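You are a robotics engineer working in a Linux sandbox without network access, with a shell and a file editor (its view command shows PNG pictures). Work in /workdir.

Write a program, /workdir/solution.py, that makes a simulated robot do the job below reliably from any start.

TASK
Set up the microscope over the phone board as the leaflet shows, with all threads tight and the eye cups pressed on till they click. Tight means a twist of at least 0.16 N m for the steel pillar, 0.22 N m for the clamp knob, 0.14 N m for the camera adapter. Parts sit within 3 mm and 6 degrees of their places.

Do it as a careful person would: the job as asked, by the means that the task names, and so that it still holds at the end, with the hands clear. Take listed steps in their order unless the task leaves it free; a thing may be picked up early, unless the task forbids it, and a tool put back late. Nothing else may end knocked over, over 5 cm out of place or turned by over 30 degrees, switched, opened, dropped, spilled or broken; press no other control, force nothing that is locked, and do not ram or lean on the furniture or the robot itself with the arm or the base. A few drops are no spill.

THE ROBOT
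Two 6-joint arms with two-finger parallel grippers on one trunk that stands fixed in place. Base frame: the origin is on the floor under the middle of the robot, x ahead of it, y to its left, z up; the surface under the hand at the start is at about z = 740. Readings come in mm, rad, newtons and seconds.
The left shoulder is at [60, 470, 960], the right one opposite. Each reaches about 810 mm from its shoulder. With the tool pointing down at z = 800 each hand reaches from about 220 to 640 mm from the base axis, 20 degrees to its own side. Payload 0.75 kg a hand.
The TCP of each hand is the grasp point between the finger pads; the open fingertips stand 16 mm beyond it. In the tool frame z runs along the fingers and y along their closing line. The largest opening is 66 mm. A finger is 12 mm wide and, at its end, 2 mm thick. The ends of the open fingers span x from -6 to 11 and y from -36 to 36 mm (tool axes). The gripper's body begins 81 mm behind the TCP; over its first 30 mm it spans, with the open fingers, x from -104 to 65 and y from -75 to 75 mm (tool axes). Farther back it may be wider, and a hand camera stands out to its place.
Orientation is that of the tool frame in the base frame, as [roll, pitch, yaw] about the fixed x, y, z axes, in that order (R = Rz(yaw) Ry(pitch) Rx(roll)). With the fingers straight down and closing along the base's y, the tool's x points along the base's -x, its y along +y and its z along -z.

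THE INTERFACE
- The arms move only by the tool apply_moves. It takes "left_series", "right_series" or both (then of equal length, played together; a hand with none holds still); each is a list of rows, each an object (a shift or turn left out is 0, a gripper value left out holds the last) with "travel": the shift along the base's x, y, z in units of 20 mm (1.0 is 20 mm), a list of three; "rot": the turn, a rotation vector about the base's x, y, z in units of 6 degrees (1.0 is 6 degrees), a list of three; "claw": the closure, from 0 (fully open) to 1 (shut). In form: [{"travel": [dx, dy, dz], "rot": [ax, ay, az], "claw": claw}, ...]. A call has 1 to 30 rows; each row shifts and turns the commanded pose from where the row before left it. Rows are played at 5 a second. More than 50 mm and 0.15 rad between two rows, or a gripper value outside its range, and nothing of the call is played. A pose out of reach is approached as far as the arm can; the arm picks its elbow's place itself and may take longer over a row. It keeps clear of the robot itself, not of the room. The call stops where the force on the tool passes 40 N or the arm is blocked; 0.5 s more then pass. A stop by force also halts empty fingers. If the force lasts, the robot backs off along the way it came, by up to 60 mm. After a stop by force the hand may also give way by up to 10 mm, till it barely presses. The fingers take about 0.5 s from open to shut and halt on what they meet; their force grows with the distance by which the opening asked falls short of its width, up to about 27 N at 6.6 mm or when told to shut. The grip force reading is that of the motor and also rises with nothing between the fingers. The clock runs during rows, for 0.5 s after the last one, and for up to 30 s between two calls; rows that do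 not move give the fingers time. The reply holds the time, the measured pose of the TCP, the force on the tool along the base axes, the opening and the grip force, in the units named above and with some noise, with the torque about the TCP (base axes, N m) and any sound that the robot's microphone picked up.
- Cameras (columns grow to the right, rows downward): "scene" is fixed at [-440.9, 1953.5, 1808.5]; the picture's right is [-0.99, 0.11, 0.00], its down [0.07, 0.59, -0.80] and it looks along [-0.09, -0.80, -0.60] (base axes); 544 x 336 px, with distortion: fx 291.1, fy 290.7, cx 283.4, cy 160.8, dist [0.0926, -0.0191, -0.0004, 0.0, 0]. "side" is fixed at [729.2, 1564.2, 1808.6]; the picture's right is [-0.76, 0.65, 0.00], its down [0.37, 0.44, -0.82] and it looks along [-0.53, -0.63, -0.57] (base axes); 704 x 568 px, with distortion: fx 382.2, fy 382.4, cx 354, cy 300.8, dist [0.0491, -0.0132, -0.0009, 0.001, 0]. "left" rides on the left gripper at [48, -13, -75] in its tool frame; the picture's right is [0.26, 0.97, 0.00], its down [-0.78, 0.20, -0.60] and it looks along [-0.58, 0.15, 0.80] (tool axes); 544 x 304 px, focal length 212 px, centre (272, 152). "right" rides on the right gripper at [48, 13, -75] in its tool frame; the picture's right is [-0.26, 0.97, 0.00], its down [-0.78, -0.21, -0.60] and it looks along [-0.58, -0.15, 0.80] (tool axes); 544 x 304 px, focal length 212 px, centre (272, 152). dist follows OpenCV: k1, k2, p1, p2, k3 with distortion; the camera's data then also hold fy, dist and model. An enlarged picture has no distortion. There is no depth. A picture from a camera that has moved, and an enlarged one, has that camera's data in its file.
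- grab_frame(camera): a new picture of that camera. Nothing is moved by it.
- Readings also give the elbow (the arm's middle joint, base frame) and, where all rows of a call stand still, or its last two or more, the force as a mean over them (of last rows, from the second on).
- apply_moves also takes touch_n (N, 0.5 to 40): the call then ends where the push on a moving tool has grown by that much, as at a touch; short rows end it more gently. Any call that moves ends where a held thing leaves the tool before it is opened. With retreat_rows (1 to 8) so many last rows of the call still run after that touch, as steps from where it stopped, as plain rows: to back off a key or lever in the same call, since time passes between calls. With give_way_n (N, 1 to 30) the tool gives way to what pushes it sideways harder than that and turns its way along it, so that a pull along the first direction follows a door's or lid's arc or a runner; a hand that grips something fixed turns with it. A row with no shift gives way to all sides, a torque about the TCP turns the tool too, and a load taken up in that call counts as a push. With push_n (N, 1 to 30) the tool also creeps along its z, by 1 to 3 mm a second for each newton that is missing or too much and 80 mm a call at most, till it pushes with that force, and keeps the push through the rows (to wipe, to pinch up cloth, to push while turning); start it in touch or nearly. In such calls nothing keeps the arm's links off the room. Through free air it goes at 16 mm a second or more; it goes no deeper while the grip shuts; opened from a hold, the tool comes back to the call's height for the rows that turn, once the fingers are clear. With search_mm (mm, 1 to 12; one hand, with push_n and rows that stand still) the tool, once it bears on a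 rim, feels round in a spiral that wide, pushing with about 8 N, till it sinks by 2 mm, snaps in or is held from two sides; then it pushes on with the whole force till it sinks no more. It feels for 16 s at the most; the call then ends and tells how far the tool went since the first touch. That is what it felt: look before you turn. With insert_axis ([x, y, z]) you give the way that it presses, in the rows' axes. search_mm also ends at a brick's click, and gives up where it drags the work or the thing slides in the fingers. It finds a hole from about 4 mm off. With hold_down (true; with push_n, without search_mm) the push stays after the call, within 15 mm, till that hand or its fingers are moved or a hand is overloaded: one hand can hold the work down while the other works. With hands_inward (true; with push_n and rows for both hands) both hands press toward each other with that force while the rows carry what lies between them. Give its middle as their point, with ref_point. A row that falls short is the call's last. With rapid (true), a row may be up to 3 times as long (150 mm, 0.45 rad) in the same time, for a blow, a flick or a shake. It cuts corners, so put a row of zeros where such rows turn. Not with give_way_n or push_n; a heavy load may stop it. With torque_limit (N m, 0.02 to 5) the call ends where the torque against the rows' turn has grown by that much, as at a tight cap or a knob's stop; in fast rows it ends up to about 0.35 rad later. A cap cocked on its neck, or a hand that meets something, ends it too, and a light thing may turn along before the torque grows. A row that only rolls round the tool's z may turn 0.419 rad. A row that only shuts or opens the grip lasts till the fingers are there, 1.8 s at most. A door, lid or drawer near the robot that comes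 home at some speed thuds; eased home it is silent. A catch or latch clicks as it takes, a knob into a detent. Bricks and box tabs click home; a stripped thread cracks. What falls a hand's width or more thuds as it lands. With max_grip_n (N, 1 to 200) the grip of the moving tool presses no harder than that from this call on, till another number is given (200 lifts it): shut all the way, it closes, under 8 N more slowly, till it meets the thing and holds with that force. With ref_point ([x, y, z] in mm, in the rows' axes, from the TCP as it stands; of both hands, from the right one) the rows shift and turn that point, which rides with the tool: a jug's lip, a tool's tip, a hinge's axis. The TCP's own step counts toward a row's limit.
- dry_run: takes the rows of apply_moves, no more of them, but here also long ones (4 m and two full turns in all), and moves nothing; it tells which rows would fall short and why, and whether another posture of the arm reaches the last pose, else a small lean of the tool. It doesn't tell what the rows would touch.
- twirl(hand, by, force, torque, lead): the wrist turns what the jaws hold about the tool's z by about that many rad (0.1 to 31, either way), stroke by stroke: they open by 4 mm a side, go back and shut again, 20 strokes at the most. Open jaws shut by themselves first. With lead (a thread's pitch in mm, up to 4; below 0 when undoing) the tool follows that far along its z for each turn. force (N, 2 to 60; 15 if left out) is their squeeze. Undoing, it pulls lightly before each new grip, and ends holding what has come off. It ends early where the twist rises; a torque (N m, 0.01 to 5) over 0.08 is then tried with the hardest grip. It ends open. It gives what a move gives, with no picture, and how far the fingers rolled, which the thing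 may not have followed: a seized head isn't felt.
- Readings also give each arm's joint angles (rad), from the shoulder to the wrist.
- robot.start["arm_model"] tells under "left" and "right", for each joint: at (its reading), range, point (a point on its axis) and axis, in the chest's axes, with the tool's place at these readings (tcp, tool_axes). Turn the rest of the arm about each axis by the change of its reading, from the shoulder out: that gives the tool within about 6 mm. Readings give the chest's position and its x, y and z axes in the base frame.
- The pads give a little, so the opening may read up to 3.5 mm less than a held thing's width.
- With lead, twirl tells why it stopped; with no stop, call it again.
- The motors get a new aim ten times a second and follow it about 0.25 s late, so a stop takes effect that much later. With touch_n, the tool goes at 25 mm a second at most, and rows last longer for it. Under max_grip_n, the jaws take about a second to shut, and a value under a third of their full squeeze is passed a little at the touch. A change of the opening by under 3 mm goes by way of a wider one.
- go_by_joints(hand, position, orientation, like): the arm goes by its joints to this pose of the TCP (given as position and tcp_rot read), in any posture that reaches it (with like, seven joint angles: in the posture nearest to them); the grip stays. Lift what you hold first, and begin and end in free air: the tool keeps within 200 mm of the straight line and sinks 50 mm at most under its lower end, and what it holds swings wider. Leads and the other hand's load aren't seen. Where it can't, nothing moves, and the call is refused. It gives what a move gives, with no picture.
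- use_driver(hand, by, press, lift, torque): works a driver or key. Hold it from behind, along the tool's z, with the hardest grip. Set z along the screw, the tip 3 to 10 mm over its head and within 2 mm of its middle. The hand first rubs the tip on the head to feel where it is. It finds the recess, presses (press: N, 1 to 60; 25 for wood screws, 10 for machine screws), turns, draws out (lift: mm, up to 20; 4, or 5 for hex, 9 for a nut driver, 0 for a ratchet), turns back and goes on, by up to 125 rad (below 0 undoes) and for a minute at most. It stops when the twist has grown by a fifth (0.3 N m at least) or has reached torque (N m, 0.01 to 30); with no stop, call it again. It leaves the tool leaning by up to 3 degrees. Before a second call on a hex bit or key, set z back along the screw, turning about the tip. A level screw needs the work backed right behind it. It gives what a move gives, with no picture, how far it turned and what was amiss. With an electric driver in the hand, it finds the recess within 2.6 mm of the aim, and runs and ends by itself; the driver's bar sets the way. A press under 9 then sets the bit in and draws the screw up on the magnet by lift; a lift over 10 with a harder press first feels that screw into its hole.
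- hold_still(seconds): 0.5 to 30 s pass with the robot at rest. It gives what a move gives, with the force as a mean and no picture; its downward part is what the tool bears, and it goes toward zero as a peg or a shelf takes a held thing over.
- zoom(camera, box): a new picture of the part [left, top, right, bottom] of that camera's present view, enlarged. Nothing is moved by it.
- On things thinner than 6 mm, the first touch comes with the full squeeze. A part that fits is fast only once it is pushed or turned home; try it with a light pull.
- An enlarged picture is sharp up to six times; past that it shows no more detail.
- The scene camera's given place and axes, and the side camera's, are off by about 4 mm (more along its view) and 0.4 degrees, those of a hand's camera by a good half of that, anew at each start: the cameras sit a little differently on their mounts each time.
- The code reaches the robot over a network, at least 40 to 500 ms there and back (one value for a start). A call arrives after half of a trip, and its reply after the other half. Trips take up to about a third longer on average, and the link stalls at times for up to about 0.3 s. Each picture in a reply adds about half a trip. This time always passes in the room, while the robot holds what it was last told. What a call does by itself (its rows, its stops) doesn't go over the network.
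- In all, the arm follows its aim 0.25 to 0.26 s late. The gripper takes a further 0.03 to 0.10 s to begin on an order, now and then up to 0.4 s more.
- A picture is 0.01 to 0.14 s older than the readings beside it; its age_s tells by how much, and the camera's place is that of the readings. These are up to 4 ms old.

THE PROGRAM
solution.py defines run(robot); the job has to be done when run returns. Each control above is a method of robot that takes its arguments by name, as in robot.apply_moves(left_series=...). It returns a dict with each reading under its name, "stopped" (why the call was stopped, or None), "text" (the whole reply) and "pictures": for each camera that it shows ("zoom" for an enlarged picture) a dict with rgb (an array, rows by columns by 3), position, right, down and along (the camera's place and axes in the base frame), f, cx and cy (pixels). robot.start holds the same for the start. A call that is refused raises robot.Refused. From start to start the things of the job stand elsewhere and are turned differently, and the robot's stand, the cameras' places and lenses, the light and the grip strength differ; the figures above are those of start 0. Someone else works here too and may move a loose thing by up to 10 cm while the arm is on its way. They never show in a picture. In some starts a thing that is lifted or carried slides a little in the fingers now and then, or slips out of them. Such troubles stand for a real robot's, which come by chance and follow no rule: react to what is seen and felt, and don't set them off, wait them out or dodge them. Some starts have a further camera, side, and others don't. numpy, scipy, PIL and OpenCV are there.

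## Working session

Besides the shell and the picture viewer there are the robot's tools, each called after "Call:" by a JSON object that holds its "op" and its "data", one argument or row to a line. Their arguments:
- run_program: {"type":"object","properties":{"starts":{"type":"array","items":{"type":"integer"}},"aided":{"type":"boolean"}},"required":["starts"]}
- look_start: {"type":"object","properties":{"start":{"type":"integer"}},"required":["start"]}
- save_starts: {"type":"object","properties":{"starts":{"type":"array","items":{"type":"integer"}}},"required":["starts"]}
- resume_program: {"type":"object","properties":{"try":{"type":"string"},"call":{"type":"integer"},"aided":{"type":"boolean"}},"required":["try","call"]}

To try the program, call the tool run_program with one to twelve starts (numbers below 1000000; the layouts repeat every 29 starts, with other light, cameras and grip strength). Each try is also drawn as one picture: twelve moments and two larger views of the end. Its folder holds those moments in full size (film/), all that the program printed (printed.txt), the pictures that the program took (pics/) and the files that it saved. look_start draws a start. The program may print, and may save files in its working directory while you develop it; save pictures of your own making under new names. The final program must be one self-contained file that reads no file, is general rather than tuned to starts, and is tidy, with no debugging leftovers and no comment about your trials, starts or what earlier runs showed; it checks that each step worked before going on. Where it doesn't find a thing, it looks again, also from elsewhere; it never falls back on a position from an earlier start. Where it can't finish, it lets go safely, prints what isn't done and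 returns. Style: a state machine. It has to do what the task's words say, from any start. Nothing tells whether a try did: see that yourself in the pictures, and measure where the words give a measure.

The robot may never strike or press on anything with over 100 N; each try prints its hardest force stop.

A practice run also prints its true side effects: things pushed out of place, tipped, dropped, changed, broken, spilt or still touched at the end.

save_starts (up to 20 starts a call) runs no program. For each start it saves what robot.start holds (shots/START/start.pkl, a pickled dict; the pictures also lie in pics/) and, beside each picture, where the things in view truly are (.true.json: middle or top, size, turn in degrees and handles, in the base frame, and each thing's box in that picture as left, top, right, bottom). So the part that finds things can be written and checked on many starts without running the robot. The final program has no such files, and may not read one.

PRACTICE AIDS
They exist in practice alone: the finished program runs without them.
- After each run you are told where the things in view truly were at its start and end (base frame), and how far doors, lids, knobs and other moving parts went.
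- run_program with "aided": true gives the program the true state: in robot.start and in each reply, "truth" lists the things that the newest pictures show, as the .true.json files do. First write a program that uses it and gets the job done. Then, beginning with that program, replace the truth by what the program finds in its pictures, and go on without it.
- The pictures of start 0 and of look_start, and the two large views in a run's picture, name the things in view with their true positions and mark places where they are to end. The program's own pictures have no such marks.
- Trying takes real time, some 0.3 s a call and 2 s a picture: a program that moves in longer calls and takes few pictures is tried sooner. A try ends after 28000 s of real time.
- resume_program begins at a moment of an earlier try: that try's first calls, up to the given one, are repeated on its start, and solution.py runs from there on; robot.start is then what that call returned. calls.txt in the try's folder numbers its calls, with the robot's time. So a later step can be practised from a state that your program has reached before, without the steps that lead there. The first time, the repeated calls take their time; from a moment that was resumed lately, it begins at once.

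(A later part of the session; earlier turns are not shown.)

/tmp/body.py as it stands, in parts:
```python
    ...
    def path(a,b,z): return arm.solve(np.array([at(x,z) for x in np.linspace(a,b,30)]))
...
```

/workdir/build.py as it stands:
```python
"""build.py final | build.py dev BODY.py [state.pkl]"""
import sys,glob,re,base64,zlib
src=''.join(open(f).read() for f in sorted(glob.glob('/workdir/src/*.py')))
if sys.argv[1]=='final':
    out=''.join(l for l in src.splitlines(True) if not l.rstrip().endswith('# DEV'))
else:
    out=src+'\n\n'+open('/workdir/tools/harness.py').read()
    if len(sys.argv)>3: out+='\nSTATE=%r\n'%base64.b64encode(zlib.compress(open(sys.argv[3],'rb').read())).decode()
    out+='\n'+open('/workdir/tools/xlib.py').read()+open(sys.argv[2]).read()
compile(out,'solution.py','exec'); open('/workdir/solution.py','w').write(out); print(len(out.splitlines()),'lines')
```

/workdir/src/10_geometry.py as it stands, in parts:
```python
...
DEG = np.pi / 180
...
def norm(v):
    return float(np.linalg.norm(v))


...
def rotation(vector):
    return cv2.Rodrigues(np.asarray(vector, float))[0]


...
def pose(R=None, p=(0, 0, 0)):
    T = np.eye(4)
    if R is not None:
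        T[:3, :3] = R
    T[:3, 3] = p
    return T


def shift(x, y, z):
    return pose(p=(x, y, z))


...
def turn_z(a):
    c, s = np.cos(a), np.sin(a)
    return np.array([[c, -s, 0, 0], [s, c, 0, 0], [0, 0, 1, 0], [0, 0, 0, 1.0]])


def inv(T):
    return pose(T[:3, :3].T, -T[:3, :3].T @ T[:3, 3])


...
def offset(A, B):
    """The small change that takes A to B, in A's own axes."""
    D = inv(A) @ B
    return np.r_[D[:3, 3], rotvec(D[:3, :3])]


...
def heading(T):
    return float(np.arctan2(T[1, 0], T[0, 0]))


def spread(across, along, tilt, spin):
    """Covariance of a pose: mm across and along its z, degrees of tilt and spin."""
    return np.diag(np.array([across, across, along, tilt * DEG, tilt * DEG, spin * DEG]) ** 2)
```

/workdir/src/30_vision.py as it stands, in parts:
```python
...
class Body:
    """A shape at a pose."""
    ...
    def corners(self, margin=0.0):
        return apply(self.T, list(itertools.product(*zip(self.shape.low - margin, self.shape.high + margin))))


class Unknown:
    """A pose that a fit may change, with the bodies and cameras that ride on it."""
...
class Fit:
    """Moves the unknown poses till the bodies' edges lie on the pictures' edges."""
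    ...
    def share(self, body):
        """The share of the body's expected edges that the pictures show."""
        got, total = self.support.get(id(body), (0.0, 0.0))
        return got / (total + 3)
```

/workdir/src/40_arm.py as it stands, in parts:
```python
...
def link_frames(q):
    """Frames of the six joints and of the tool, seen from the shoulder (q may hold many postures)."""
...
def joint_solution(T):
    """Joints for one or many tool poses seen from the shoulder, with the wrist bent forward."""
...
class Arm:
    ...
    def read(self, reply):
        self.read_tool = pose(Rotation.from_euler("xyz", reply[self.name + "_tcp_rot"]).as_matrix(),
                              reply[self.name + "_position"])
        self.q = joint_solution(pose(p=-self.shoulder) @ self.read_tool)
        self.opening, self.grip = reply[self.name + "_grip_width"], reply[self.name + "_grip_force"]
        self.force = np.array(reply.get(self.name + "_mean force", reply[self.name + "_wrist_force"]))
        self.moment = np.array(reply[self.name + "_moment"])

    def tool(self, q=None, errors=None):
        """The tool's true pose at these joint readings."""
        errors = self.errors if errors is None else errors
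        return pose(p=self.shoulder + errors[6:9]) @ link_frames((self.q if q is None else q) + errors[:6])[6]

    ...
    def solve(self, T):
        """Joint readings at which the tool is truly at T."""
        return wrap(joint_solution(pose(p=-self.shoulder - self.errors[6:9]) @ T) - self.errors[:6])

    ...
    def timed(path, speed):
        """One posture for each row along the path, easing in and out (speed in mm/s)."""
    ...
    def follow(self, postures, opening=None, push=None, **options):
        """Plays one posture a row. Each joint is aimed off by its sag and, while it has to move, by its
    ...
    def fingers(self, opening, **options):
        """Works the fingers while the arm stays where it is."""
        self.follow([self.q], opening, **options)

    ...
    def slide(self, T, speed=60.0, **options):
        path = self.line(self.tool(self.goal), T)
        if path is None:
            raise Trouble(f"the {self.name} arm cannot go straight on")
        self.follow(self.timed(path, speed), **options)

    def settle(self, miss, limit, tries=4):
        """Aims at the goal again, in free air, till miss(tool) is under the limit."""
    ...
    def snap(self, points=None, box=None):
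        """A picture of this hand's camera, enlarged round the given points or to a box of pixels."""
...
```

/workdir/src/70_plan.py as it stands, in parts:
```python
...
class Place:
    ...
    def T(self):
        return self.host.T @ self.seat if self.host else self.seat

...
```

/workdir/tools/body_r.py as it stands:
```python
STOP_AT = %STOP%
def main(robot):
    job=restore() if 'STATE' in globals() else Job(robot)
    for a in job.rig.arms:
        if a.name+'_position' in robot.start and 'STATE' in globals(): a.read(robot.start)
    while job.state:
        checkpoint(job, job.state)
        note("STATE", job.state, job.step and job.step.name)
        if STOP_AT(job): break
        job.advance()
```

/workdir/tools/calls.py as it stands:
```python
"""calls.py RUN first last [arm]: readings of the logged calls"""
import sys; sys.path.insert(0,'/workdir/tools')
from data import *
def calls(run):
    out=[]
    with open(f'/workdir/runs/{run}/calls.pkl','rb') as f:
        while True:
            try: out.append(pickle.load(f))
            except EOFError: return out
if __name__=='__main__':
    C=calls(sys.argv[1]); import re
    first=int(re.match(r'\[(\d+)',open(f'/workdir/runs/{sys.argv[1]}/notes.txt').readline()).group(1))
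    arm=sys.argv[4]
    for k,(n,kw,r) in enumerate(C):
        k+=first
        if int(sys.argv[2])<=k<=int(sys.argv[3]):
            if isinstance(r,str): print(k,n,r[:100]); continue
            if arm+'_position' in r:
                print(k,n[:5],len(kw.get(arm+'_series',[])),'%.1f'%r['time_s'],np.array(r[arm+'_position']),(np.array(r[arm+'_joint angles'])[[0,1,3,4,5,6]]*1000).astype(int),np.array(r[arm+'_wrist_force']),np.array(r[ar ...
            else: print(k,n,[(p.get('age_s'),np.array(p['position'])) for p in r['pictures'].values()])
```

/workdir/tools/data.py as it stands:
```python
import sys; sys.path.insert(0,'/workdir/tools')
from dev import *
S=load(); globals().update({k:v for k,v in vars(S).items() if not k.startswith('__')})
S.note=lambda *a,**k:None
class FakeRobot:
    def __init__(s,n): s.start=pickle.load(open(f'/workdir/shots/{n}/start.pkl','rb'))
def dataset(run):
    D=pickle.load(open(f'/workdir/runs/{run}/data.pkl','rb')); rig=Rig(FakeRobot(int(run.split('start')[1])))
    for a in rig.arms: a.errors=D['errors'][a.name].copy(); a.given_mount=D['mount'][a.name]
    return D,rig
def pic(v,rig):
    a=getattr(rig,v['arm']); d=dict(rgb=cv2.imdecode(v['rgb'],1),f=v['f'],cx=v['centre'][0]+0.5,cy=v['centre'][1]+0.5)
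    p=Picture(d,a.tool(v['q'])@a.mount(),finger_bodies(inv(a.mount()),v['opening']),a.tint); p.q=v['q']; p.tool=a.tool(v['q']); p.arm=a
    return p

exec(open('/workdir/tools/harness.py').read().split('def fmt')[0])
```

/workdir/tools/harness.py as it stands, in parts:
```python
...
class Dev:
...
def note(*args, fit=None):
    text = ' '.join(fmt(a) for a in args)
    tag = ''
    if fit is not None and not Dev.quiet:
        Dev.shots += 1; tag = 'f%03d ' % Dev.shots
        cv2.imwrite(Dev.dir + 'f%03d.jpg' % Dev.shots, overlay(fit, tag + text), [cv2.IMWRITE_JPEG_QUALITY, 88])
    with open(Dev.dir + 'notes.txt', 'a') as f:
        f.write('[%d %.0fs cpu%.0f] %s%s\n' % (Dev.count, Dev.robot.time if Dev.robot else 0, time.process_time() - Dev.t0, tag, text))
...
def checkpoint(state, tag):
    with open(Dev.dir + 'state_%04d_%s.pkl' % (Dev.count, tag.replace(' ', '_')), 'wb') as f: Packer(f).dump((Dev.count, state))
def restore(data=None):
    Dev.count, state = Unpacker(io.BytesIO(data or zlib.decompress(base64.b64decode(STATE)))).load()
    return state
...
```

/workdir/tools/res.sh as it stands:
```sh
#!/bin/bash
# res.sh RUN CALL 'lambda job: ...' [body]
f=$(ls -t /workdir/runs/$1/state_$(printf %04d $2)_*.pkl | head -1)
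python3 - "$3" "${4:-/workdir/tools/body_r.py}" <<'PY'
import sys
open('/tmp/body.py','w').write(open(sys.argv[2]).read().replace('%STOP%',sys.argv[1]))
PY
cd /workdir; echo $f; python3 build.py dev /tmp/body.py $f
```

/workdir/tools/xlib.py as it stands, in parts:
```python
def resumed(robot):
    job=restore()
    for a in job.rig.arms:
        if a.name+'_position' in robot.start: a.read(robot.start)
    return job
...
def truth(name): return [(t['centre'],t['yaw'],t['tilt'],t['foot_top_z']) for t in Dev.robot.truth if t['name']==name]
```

View /workdir/runs/023_start13/film.png

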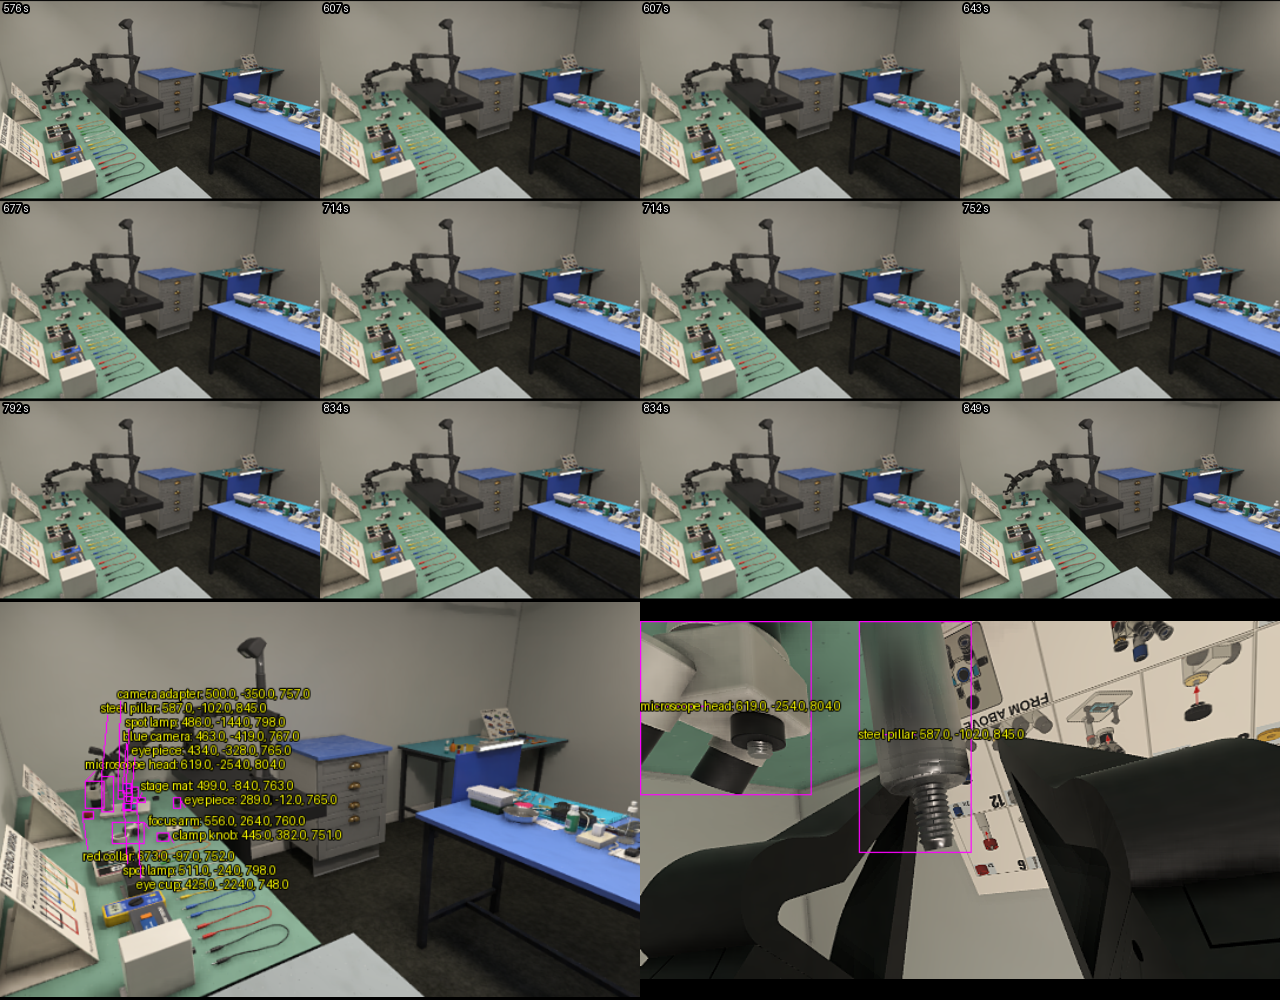

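```bash
cd /workdir && ls runs/023_start13 runs/023_start13/film | head -40; python3 - <<'EOF'
import sys; sys.path.insert(0,'tools')
from calls import *
C=calls('023_start13')
r=[c[2] for c in C if isinstance(c[2],dict) and c[2].get('truth')][-1]
print([t for t in r['truth'] if t['name']=='steel pillar']); print([t['name'] for t in r['truth']])
print([c[2]['text'] for c in C if isinstance(c[2],dict) and c[2].get('stopped')])
EOF
```

```text
runs/023_start13:
calls.pkl
calls.txt
film
film.png
notes.txt
pics
printed.txt
solution.py

runs/023_start13/film:
00_576s.png
01_607s.png
02_607s.png
03_643s.png
04_677s.png
05_714s.png
06_714s.png
07_752s.png
08_792s.png
09_834s.png
10_834s.png
11_849s.png
[{'name': 'steel pillar', 'centre': [587.0, -102.0, 845.0], 'size': [40.0, 38.0, 173.0], 'yaw': 79.0, 'tilt': 0, 'foot_top_z': [758.0, 931.0]}]
['stage mat', 'phone board', 'red collar', 'focus arm', 'brass washer', 'microscope head', 'eyepiece', 'eyepiece', 'blue camera', 'spot lamp', 'spot lamp', 'steel pillar', 'clamp knob', 'eye cup', 'eye cup', 'camera adapter']
["time_s: 844.8\nleft_position: [299.5, 430.0, 1076.0]\nleft_tcp_rot: [3.14, -0.014, 3.141]\nleft_wrist_force: [-0.2, 0.2, -0.2]\nleft_moment: [0.05, 0.03, -0.01]\nleft_grip_width: 43.6\nleft_grip_force: 0.0\nleft_joint angles: [0.164, -0.374, 0.0, 1.895, 0.002, 1.635, 0.164]\nleft_elbow: [6.8, 479.1, 1261.9]\nright_position: [622.6, -106.8, 906.0]\nright_tcp_rot: [-3.009, 0.813, 3.049]\nright_wrist_force: [2.4, 4.5, 3.1]\nright_moment: [0.05, 0.14, -0.06]\nright_grip_width: 10.4\nright_grip_force: 27.2\nright_joint angles: [0.763, 1.0, 0.0, 0.672, -0.777, 1.115, 1.138]\nright_elbow: [265.6, -275.1, 1071.9]\nright joints allow a turn about the tool's z of: [1.92, -4.189]\nchest position: [0.0, 0.1, 959.8]\nchest axes: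 [[1.0, 0.0, 0.0002], [0.0, 1.0, 0.0], [-0.0002, 0.0, 1.0]]\nstopped in row 19 (right hand): the torque grew by the amount asked; the commanded pose is now the measured one"]
```

```bash
cd /workdir
cat > tools/aim.py <<'EOF'
"""aim.py RUN CALL STATEFILE: commanded joints of both arms after that call"""
import sys; sys.path.insert(0,'/workdir/tools')
from calls import *
import re
exec(open('/workdir/tools/harness.py').read().split('def save_survey')[0].split('class Logged')[0]); Logged=type('Logged',(),{})
exec('class Packer'+open('/workdir/tools/harness.py').read().split('class Packer')[1].split('def run(')[0])
run,call=sys.argv[1],int(sys.argv[2]); job=restore(open(sys.argv[3],'rb').read()); first=Dev.count
for a in job.rig.arms:
    A=link_frames(a.aim)[6]
    for k,(n,kw,r) in enumerate(calls(run)):
        if k+first>call or isinstance(r,str): continue
        for row in kw.get(a.name+'_series',[]): A=pose(rotation(np.array(row.get('rot',(0,0,0)))*6*DEG)@A[:3,:3],A[:3,3]+20*np.array(row.get('travel',(0,0,0))))
        if r['stopped'] and a.name+'_series' in kw: a.read(r); A=link_frames(a.q)[6]
    a.aim=joint_solution(A); print(a.name,a.aim)
Dev.count=call; Dev.dir='/workdir/runs/'+run+'/'; checkpoint(job,'aim')
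EOF
python3 tools/aim.py 023_start13 430 runs/019_start13/state_0337_put.pkl; python3 tools/calls.py 023_start13 427 433 right; sed -n '428,434p' runs/023_start13/calls.txt | cut -c1-150
cat > tools/body_x2.py <<'EOF'
def main(robot):
    job=resumed(robot)
    leg=job.leg; arm=leg.arm; arm.trim*=0; grip=arm.held; arm.goal=arm.q; eyes=job.hands.eyes
    S={'axis':job.goal@shift(0,-2,0)}
    def st(tag,look=True):
        if look: arm.snap(box=[136,40,408,192])
        D=inv(S['axis'])@arm.tool()@grip.T; r=arm.tool()[:3,3]-S['axis'][:3,3]
        note(tag,offset(S['axis'],arm.tool()@grip.T)*D6,'lag',(arm.goal-arm.q)*1000,arm.force,arm.moment,'Maxis %.2f'%(arm.moment[2]+np.cross(r/1000,arm.force)[2]),arm.opening,arm.grip,truth(leg.thing.name) if look else '')
    def at(a,z): return S['axis']@shift(0,0,z)@turn_z(a*DEG)@inv(grip.T)
    def path(a,b,z): return arm.solve(np.array([at(x,z) for x in np.linspace(a,b,30)]))
    def here():
        D=inv(S['axis'])@arm.tool()@grip.T; return heading(D)/DEG,D[2,3]
    def look():
        seen=Body(leg.thing.shape,S['axis']); p=arm.snap(seen.corners(5)[:]); 
        fit=Fit([p],[seen],[Unknown(S['axis']@shift(0,0,120),spread(2,1,0.3,0.01),[seen])],[]); fit.run()
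        d=offset(S['axis']@shift(0,0,120),seen.T@shift(0,0,120)); note('axis',fit.share(seen),d*D6,fit=fit)
        S['axis']=S['axis']@shift(*d[:3])
    def regrip(a,z,w):
        arm.held=None; arm.fingers(w+12); b,h=here()
        arm.follow(arm.timed(path(b,a,h),190)); arm.slide(at(a,z),40); look(); arm.slide(at(a,z)); m=arm.settle(lambda T:norm(offset(T,at(a,z))[:3]),1.0,3)
        arm.fingers(w+3); arm.fingers(0); st('regrip %.1f'%m,False)
    def twist(by,limit,speed=60):
        a,z=here()
        try: arm.follow(arm.timed(path(a,a-by,z),speed),torque_limit=limit); st('free %d %.2f'%(by,limit)); return False
        except Blocked: st('STOP %d %.2f'%(by,limit)); return True
    regrip(10,0,20)
    for k in range(8):
        if twist(12,0.08): break
    for limit in (0.08,0.12,0.16,0.2,0.25):
        regrip(-10,0,20); twist(12,limit,30)
    arm.fingers(40)
    for limit in (0.16,0.2,0.25,0.3,0.35):
        regrip(-25,-42,28); twist(12,limit,30)
    checkpoint(job,'x')
EOF
tools/res.sh 023_start13 430 'lambda j: False' tools/body_x2.py
```

```text
right [ 0.47  1.04  0.56  0.7   1.19 -1.27]
left [-0.17 -0.38  1.89 -0.    1.63 -0.17]
427 apply 20 772.7 [595.2 -67.4 897.8] [ 840 1065  567 -770 1187 1189] [-4.2 -8.5 -2.3] [-0.01 -0.06  0.09] 19.4 26.2 
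428 zoom [(0.015, array([512.3, -37.1, 913.7]))]
429 apply 1 774.4 [592.6 -63.9 895. ] [ 843 1061  579 -764 1178 1196] [ 4.4  6.5 -0.6] [-0.03  0.   -0.08] 32.3 0.2 
430 apply 20 779.1 [589.8 -66.2 886.2] [  473  1066   567   689  1190 -1272] [-9.6 -4.4  0. ] [ 0.01  0.   -0.07] 32.3 0.1 
431 apply 1 780.0 [590.9 -66.5 886.5] [  473  1072   555   686  1196 -1271] [-7.6 -4.5 -2.2] [ 0.12 -0.19 -0.05] 19.5 27.4 
432 apply 20 785.9 [595.1 -67.6 897.7] [ 840 1063  574 -777 1183 1196] [-5.3 -8.5 -2.2] [-0.06 -0.01  0.23] 19.6 27.1 
433 zoom [(0.016, array([512.1, -37. , 913.3]))]
428 774.4 s apply_moves
429 779.1 s apply_moves
430 780.0 s apply_moves
431 785.9 s apply_moves
432 786.1 s zoom
433 787.6 s apply_moves
434 792.3 s apply_moves
/workdir/runs/023_start13/state_0430_aim.pkl
2217 lines
```

Call:
{"op": "resume_program", "data": {
  "try": "023_start13",
  "call": 430,
  "aided": true
}}

```text
start 13: the program ran to its end; ended at 780 s after 0 calls; force stops 0; side effects: ms pillar is still touched; picture: runs/024_start13/film.png
truly, at the start (base frame, mm): stage mat middle [352.0, 154.0, 745.0], turned 82.0 degrees; phone board middle [375.0, 278.0, 754.0], turned -101.0 degrees; red collar middle [673.0, -97.0, 752.0], turned 99.0 degrees; focus arm middle [556.0, 264.0, 760.0], turned 122.0 degrees; brass washer middle [292.0, 324.0, 742.0], turned -131.0 degrees; microscope head middle [619.0, -254.0, 804.0], turned -23.0 degrees; eyepiece middle [289.0, -12.0, 765.0], turned -113.0 degrees; eyepiece middle [434.0, -328.0, 765.0], turned -163.0 degrees; blue camera middle [463.0, -419.0, 767.0], turned -148.0 degrees; spot lamp middle [351.0, -398.0, 748.0], turned -63.0 degrees; spot lamp middle [504.0, -497.0, 748.0], turned 43.0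 degrees; steel pillar middle [428.0, 134.0, 826.0], turned 103.0 degrees; clamp knob middle [445.0, 382.0, 751.0], turned 57.0 degrees; eye cup middle [355.0, -201.0, 748.0], turned -65.0 degrees; eye cup middle [425.0, -224.0, 748.0], turned 154.0 degrees; camera adapter middle [500.0, -350.0, 757.0], turned 64.0 degrees
truly, at the end (base frame, mm): stage mat middle [503.0, -67.0, 763.0], turned 88.0 degrees; phone board middle [502.0, -70.0, 769.0], turned -92.0 degrees; red collar middle [673.0, -97.0, 752.0], turned 99.0 degrees; focus arm middle [556.0, 264.0, 760.0], turned 122.0 degrees; brass washer middle [292.0, 324.0, 742.0], turned -131.0 degrees; microscope head middle [619.0, -254.0, 804.0], turned -23.0 degrees; eyepiece middle [289.0, -12.0, 765.0], turned -113.0 degrees; eyepiece middle [434.0, -328.0, 765.0], turned -163.0 degrees; blue camera middle [463.0, -419.0, 767.0], turned -148.0 degrees; spot lamp middle [504.0, -6.0, 798.0], turned -92.0 degrees; spot lamp middle [501.0, -129.0, 798.0], turned 91.0 degrees; steel pillar middle [592.0, -70.0, 845.0], turned 163.0 degrees; clamp knob middle [445.0, 382.0, 751.0], turned 57.0 degrees; eye cup middle [355.0, -201.0, 748.0], turned -65.0 degrees; eye cup middle [425.0, -224.0, 748.0], turned 154.0 degrees; camera adapter middle [500.0, -350.0, 757.0], turned 64.0 degrees
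oad()
                       ~~~~~~~~~~~~~~~~~~~~~~~~~~~~~~~~~~~~~~~~~~~~~~~~~~~~~~~~~~~~~~~~~~~~~~~~~~~^^
ModuleNotFoundError: No module named 'sol'
```

```bash
cd /workdir; cat runs/024_start13/notes.txt | cut -c1-250
```

```text
[0 780s cpu0] Traceback (most recent call last):   File "solution.py", line 2161, in run     try: main(Logged(robot))          ~~~~^^^^^^^^^^^^^^^   File "solution.py", line 2185, in main     job=resumed(robot)   File "solution.py", line 2167, in res
```

```bash
cd /workdir && sed -i "s/^Dev.count=call;/Dev.__module__='sol'; Dev.count=call;/" tools/aim.py && python3 tools/aim.py 023_start13 430 runs/019_start13/state_0337_put.pkl && tools/res.sh 023_start13 430 'lambda j: False' tools/body_x2.py
```

```text
right [ 0.47  1.04  0.56  0.7   1.19 -1.27]
left [-0.17 -0.38  1.89 -0.    1.63 -0.17]
/workdir/runs/023_start13/state_0430_aim.pkl
2217 lines
```

Call:
{"op": "resume_program", "data": {
  "try": "023_start13",
  "call": 430,
  "aided": true
}}

```text
start 13: the program ran to its end; ended at 780 s after 0 calls; force stops 0; side effects: ms pillar is still touched; picture: runs/025_start13/film.png
truly, at the start (base frame, mm): stage mat middle [352.0, 154.0, 745.0], turned 82.0 degrees; phone board middle [375.0, 278.0, 754.0], turned -101.0 degrees; red collar middle [673.0, -97.0, 752.0], turned 99.0 degrees; focus arm middle [556.0, 264.0, 760.0], turned 122.0 degrees; brass washer middle [292.0, 324.0, 742.0], turned -131.0 degrees; microscope head middle [619.0, -254.0, 804.0], turned -23.0 degrees; eyepiece middle [289.0, -12.0, 765.0], turned -113.0 degrees; eyepiece middle [434.0, -328.0, 765.0], turned -163.0 degrees; blue camera middle [463.0, -419.0, 767.0], turned -148.0 degrees; spot lamp middle [351.0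, -398.0, 748.0], turned -63.0 degrees; spot lamp middle [504.0, -497.0, 748.0], turned 43.0 degrees; steel pillar middle [428.0, 134.0, 826.0], turned 103.0 degrees; clamp knob middle [445.0, 382.0, 751.0], turned 57.0 degrees; eye cup middle [355.0, -201.0, 748.0], turned -65.0 degrees; eye cup middle [425.0, -224.0, 748.0], turned 154.0 degrees; camera adapter middle [500.0, -350.0, 757.0], turned 64.0 degrees
truly, at the end (base frame, mm): stage mat middle [503.0, -67.0, 763.0], turned 88.0 degrees; phone board middle [502.0, -70.0, 769.0], turned -92.0 degrees; red collar middle [673.0, -97.0, 752.0], turned 99.0 degrees; focus arm middle [556.0, 264.0, 760.0], turned 122.0 degrees; brass washer middle [292.0, 324.0, 742.0], turned -131.0 degrees; microscope head middle [619.0, -254.0, 804.0], turned -23.0 degrees; eyepiece middle [289.0, -12.0, 765.0], turned -113.0 degrees; eyepiece middle [434.0, -328.0, 765.0], turned -163.0 degrees; blue camera middle [463.0, -419.0, 767.0], turned -148.0 degrees; spot lamp middle [504.0, -6.0, 798.0], turned -92.0 degrees; spot lamp middle [501.0, -129.0, 798.0], turned 91.0 degrees; steel pillar middle [592.0, -70.0, 845.0], turned 163.0 degrees; clamp knob middle [445.0, 382.0, 751.0], turned 57.0 degrees; eye cup middle [355.0, -201.0, 748.0], turned -65.0 degrees; eye cup middle [425.0, -224.0, 748.0], turned 154.0 degrees; camera adapter middle [500.0, -350.0, 757.0], turned 64.0 degrees
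ine 1142, in call
    except self.robot.Refused as reason:
           ^^^^^^^^^^^^^^^^^^
AttributeError: 'NoneType' object has no attribute 'Refused'
```

```bash
cd /workdir; cat runs/025_start13/notes.txt | grep -v REPLY | cut -c1-230
```

```text
[430 780s cpu0] Traceback (most recent call last):   File "solution.py", line 1141, in call     reply = getattr(self.robot, tool)(**arguments)             ~~~~~~~^^^^^^^^^^^^^^^^^^ AttributeError: 'NoneType' object has no attribut
```

```bash
cd /workdir && sed -i "s/^run,call=/Dev.robot=Logged(); run,call=/" tools/aim.py && python3 tools/aim.py 023_start13 430 runs/019_start13/state_0337_put.pkl && tools/res.sh 023_start13 430 'lambda j: False' tools/body_x2.py
```

```text
right [ 0.47  1.04  0.56  0.7   1.19 -1.27]
left [-0.17 -0.38  1.89 -0.    1.63 -0.17]
/workdir/runs/023_start13/state_0430_aim.pkl
2217 lines
```

Call:
{"op": "resume_program", "data": {
  "try": "023_start13",
  "call": 430,
  "aided": true
}}

```text
start 13: the program ran to its end; ended at 939 s after 146 calls; force stops 0; side effects: ms pillar is still touched; picture: runs/026_start13/film.png
truly, at the start (base frame, mm): stage mat middle [352.0, 154.0, 745.0], turned 82.0 degrees; phone board middle [375.0, 278.0, 754.0], turned -101.0 degrees; red collar middle [673.0, -97.0, 752.0], turned 99.0 degrees; focus arm middle [556.0, 264.0, 760.0], turned 122.0 degrees; brass washer middle [292.0, 324.0, 742.0], turned -131.0 degrees; microscope head middle [619.0, -254.0, 804.0], turned -23.0 degrees; eyepiece middle [289.0, -12.0, 765.0], turned -113.0 degrees; eyepiece middle [434.0, -328.0, 765.0], turned -163.0 degrees; blue camera middle [463.0, -419.0, 767.0], turned -148.0 degrees; spot lamp middle [351.0, -398.0, 748.0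], turned -63.0 degrees; spot lamp middle [504.0, -497.0, 748.0], turned 43.0 degrees; steel pillar middle [428.0, 134.0, 826.0], turned 103.0 degrees; clamp knob middle [445.0, 382.0, 751.0], turned 57.0 degrees; eye cup middle [355.0, -201.0, 748.0], turned -65.0 degrees; eye cup middle [425.0, -224.0, 748.0], turned 154.0 degrees; camera adapter middle [500.0, -350.0, 757.0], turned 64.0 degrees
truly, at the end (base frame, mm): stage mat middle [502.0, -68.0, 763.0], turned 88.0 degrees; phone board middle [502.0, -70.0, 769.0], turned -92.0 degrees; red collar middle [673.0, -97.0, 752.0], turned 99.0 degrees; focus arm middle [556.0, 264.0, 760.0], turned 122.0 degrees; brass washer middle [292.0, 324.0, 742.0], turned -131.0 degrees; microscope head middle [619.0, -254.0, 804.0], turned -23.0 degrees; eyepiece middle [289.0, -12.0, 765.0], turned -113.0 degrees; eyepiece middle [434.0, -328.0, 765.0], turned -163.0 degrees; blue camera middle [463.0, -419.0, 767.0], turned -148.0 degrees; spot lamp middle [505.0, -7.0, 798.0], turned -92.0 degrees; spot lamp middle [500.0, -129.0, 798.0], turned 91.0 degrees; steel pillar middle [592.0, -71.0, 845.0], turned 88.0 degrees; clamp knob middle [445.0, 382.0, 751.0], turned 57.0 degrees; eye cup middle [355.0, -201.0, 748.0], turned -65.0 degrees; eye cup middle [425.0, -224.0, 748.0], turned 154.0 degrees; camera adapter middle [500.0, -350.0, 757.0], turned 64.0 degrees
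```

```bash
cd /workdir; cat runs/026_start13/notes.txt | grep -v REPLY | cut -c1-230
```

```text
[434 783s cpu0] f001 axis 0.72 [-2.58  0.48 -0.44 -0.    0.04  0.  ]
[440 790s cpu0] regrip 1.8 [ 0.42 -0.87  1.65 -0.46 -0.07 10.31] lag [0. 0. 0. 0. 0. 0.] [7.7 3.7 1.3] [-0.06  0.12  0.07] Maxis 0.09 19.30 27.30 
[442 792s cpu0] free 12 0.08 [ 0.34 -0.75  1.51 -0.21 -0.21 -1.23] lag [ 1.98 -1.71  0.92 -7.33 -1.99 14.7 ] [ 8.7  5.3 -0.9] [-0.03  0.16  0.11] Maxis 0.14 19.30 27.10 [([592.0, -70.0, 845.0], 152.0, 0, [758.0, 931.0])]
[444 794s cpu0] free 12 0.08 [ -0.34  -1.25   1.3   -0.2    0.1  -12.78] lag [ 1.98 -4.17  7.83  0.23 -7.3   8.13] [ 5.9  1.6 -0.7] [0.05 0.07 0.14] Maxis 0.16 19.30 26.80 [([592.0, -70.0, 845.0], 141.0, 0, [758.0, 931.0])]
[446 796s cpu0] free 12 0.08 [ -0.53  -1.15   1.24  -0.1    0.09 -24.38] lag [ 2.91 -2.84  5.7  -5.74 -6.67 12.76] [ 4.6  1.5 -1.7] [0.04 0.08 0.06] Maxis 0.07 19.30 27.00 [([592.0, -70.0, 845.0], 129.0, 0, [758.0, 931.0])]
[448 798s cpu0] free 12 0.08 [ -0.4   -1.87   0.88  -0.09  -0.09 -36.41] lag [ 2.62 -1.95  1.34 -2.56  2.56  4.6 ] [2.5 0.2 2.6] [0.01 0.13 0.05] Maxis 0.06 19.30 27.00 [([592.0, -70.0, 845.0], 118.0, 0, [758.0, 931.0])]
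[450 800s cpu0] free 12 0.08 [ -1.57  -1.65   1.22  -0.14   0.25 -48.42] lag [ 2.53 -1.55  5.59 -3.34 -6.88  8.04] [-2.4 -3.1 -0.8] [-0.04  0.11  0.17] Maxis 0.17 19.30 27.20 [([592.0, -70.0, 845.0], 107.0, 0, [758.0, 931.0])]
[452 802s cpu0] free 12 0.08 [ -2.08  -1.18   1.    -0.18   0.32 -60.21] lag [ 3.2   0.14  0.49 -5.96 -1.56 13.65] [-4.8 -5.2  0.7] [ 0.05 -0.05  0.31] Maxis 0.31 19.30 26.70 [([592.0, -70.0, 845.0], 99.0, 0, [758.0, 931.0])]
[454 804s cpu0] free 12 0.08 [ -2.21  -1.49   1.07  -0.17   0.29 -71.93] lag [ 4.09  1.72 -2.02 -4.18  1.69 12.55] [-3.5 -5.4  0.4] [-0.14 -0.05  0.15] Maxis 0.15 19.30 26.90 [([592.0, -70.0, 845.0], 96.0, 0, [758.0, 931.0])]
[456 805s cpu0] free 12 0.08 [ -2.22  -0.44   0.93   0.05   0.47 -83.68] lag [ 4.3   3.03 -3.48 -7.6   1.19 12.78] [-5.3 -7.2  0.5] [-0.15  0.02  0.27] Maxis 0.28 19.30 26.90 [([592.0, -70.0, 845.0], 96.0, 0, [758.0, 931.0])]
[460 812s cpu1] f002 axis 0.74 [-0.97 -0.14  0.89 -0.04  0.06 -0.  ]
[465 818s cpu1] regrip 0.7 [  0.73  -0.88   0.42  -0.24  -0.19 -10.02] lag [ 0.53 -1.04  1.76 -0.05  1.09  1.53] [ 3.4  2.5 -0.2] [0.07 0.05 0.03] Maxis 0.04 19.60 26.90 
[467 819s cpu1] STOP 12 0.08 [  0.74  -1.12   0.57  -0.43  -0.28 -10.64] lag [0. 0. 0. 0. 0. 0.] [-1.5  0.2  0.3] [-0.01 -0.1  -0.12] Maxis -0.12 19.60 26.90 [([592.0, -70.0, 845.0], 95.0, 0, [758.0, 931.0])]
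[471 823s cpu1] f003 axis 0.69 [-0.57  0.16 -0.07 -0.09  0.15 -0.  ]
[477 829s cpu1] regrip 7.7 [ 1.63 -1.26 11.73 -0.47 -0.19 -8.93] lag [-0.39  0.86  2.54  4.44 -5.71 -2.47] [-2.4  0.6 -2.2] [ 0.15 -0.09 -0.04] Maxis -0.04 19.50 27.60 
[479 830s cpu1] STOP 12 0.12 [ 1.78 -1.58 11.79 -0.52 -0.28 -9.71] lag [0. 0. 0. 0. 0. 0.] [-0.8 -0.6  0. ] [-0.04 -0.06 -0.15] Maxis -0.15 19.50 27.00 [([592.0, -70.0, 845.0], 95.0, 0, [758.0, 931.0])]
[483 834s cpu1] f004 axis 0.73 [ 0.06 -0.43  0.21 -0.06  0.07 -0.  ]
[489 842s cpu1] regrip 8.8 [ 4.24 -2.01 10.53 -0.74 -0.62 -9.48] lag [-1.24  1.16 -1.   -0.37 -2.49  1.57] [-4.2 -2.9  0.1] [ 0.14  0.13 -0.07] Maxis -0.07 19.50 26.60 
[491 845s cpu1] free 12 0.16 [  1.14  -1.46  10.32  -0.56   0.13 -20.77] lag [-1.16 -6.39 11.45  3.19 -5.35 10.85] [ 7.9  4.8 -0.2] [-0.01  0.09  0.14] Maxis 0.14 19.50 27.10 [([592.0, -70.0, 845.0], 95.0, 0, [758.0, 931.0])]
[495 849s cpu1] f005 axis 0.73 [ 0.39  0.13  0.4  -0.04  0.06 -0.  ]
[501 856s cpu1] regrip 8.0 [ 2.83 -1.23  9.53 -0.41 -0.56 -9.44] lag [ 1.04 -0.8   2.56 -0.03 -2.58  0.8 ] [ 2.7  1.5 -0.1] [-0.03 -0.09 -0.08] Maxis -0.08 19.50 27.00 
[503 857s cpu1] STOP 12 0.20 [  1.51  -1.23   9.49  -0.44  -0.19 -10.77] lag [0. 0. 0. 0. 0. 0.] [-1.8  0.  -0.4] [ 0.   -0.11 -0.11] Maxis -0.11 19.50 27.50 [([592.0, -70.0, 845.0], 95.0, 0, [758.0, 931.0])]
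[507 861s cpu1] f006 axis 0.73 [-0.27 -0.07 -0.19 -0.04  0.08 -0.  ]
[513 867s cpu1] regrip 8.4 [  7.09  -1.74  11.41  -0.31  -1.34 -10.08] lag [ 0.78  0.75  2.44 -3.02 -0.16  3.4 ] [-2.5 -1.7  0.2] [-0.06 -0.13 -0.23] Maxis -0.23 19.10 27.10 
[515 870s cpu1] free 12 0.25 [  1.76  -1.96  11.15  -0.51   0.15 -21.66] lag [-2.23 -9.21 16.77 10.93 -5.48 -1.15] [10.2  6.3 -0.3] [0.08 0.13 0.16] Maxis 0.16 19.50 27.20 [([592.0, -70.0, 845.0], 95.0, 0, [758.0, 931.0])]
[520 876s cpu2] f007 axis 0.78 [-0.43 -0.29 -0.34 -0.17  0.04  0.  ]
[526 883s cpu2] regrip 9.1 [ -1.1   -1.52 -33.72  -0.86   0.49 -24.7 ] lag [ -2.69   0.29   2.24  15.18  -4.27 -15.65] [-0.4  0.9  0.2] [0.26 0.06 0.03] Maxis 0.03 27.50 27.00 
[528 884s cpu2] STOP 12 0.16 [ -0.91  -0.56 -33.48  -0.4    0.4  -25.77] lag [0. 0. 0. 0. 0. 0.] [-0.2  0.6  0.4] [ 0.08 -0.15 -0.24] Maxis -0.24 27.40 26.80 [([592.0, -70.0, 845.0], 94.0, 0, [758.0, 931.0])]
[532 888s cpu2] f008 axis 0.77 [-0.08  0.07  0.16 -0.17  0.03  0.  ]
[538 894s cpu2] regrip 7.9 [  4.75  -3.67 -32.03  -0.91  -1.13 -23.54] lag [  1.98   0.25  -0.88 -10.8   -0.32  15.42] [1.  0.7 0.4] [-0.04  0.07 -0.29] Maxis -0.29 27.00 27.30 
[540 896s cpu2] STOP 12 0.20 [  2.46  -2.58 -31.74  -0.62  -0.49 -25.62] lag [0. 0. 0. 0. 0. 0.] [-0.1  0.1 -0.2] [-0.02 -0.08 -0.28] Maxis -0.28 27.10 27.40 [([592.0, -70.0, 845.0], 94.0, 0, [758.0, 931.0])]
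[544 900s cpu2] f009 axis 0.81 [-0.04 -0.37 -0.35 -0.18  0.08  0.  ]
[550 906s cpu2] regrip 8.4 [  5.74  -2.48 -32.74  -0.19  -1.08 -24.75] lag [ 0.11 -0.31  2.44 -0.58 -5.62  1.75] [-2.  -1.6  0.1] [-0.16 -0.13 -0.27] Maxis -0.27 27.30 27.40 
[552 910s cpu2] free 12 0.25 [  1.14  -3.4  -32.66  -1.07  -0.01 -35.95] lag [-1.45 -5.77  8.26  9.09  3.74 12.5 ] [ 7.6  4.5 -0.9] [ 0.06 -0.06  0.42] Maxis 0.42 27.40 26.90 [([592.0, -70.0, 845.0], 89.0, 0, [758.0, 931.0])]
[556 914s cpu2] f010 axis 0.78 [-0.21  0.3   0.36 -0.16  0.04  0.  ]
[562 921s cpu2] regrip 9.1 [  6.88  -3.06 -29.1   -0.26  -0.91 -24.93] lag [-0.98 -0.42  3.74  4.51 -2.52 -5.44] [ 0.4  1.7 -1.4] [ 0.06 -0.18 -0.15] Maxis -0.15 27.10 27.40 
[564 924s cpu2] free 12 0.30 [  1.42  -3.47 -29.27  -0.76   0.07 -36.47] lag [-0.95 -9.28 15.65 11.97 -3.    2.7 ] [ 6.1  3.5 -0.5] [ 0.02 -0.05  0.31] Maxis 0.31 27.80 26.50 [([592.0, -71.0, 845.0], 88.0, 0, [758.0, 931.0])]
[568 928s cpu3] f011 axis 0.80 [-0.74  0.01  0.06 -0.18  0.06  0.  ]
[574 935s cpu3] regrip 8.1 [  4.27  -2.45 -32.93  -0.32  -0.82 -25.18] lag [ 0.38  0.1   0.48 -7.7  -2.15  8.51] [-1.  -0.6  0.6] [-0.11 -0.22 -0.31] Maxis -0.31 27.50 26.80 
[576 938s cpu3] free 12 0.35 [ -0.09  -2.43 -32.59  -0.77   0.26 -36.63] lag [-0.92 -4.2   9.37 11.81 -4.87  4.79] [3.4 2.1 0.6] [0.06 0.23 0.46] Maxis 0.46 27.60 26.90 [([592.0, -71.0, 845.0], 88.0, 0, [758.0, 931.0])]
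```

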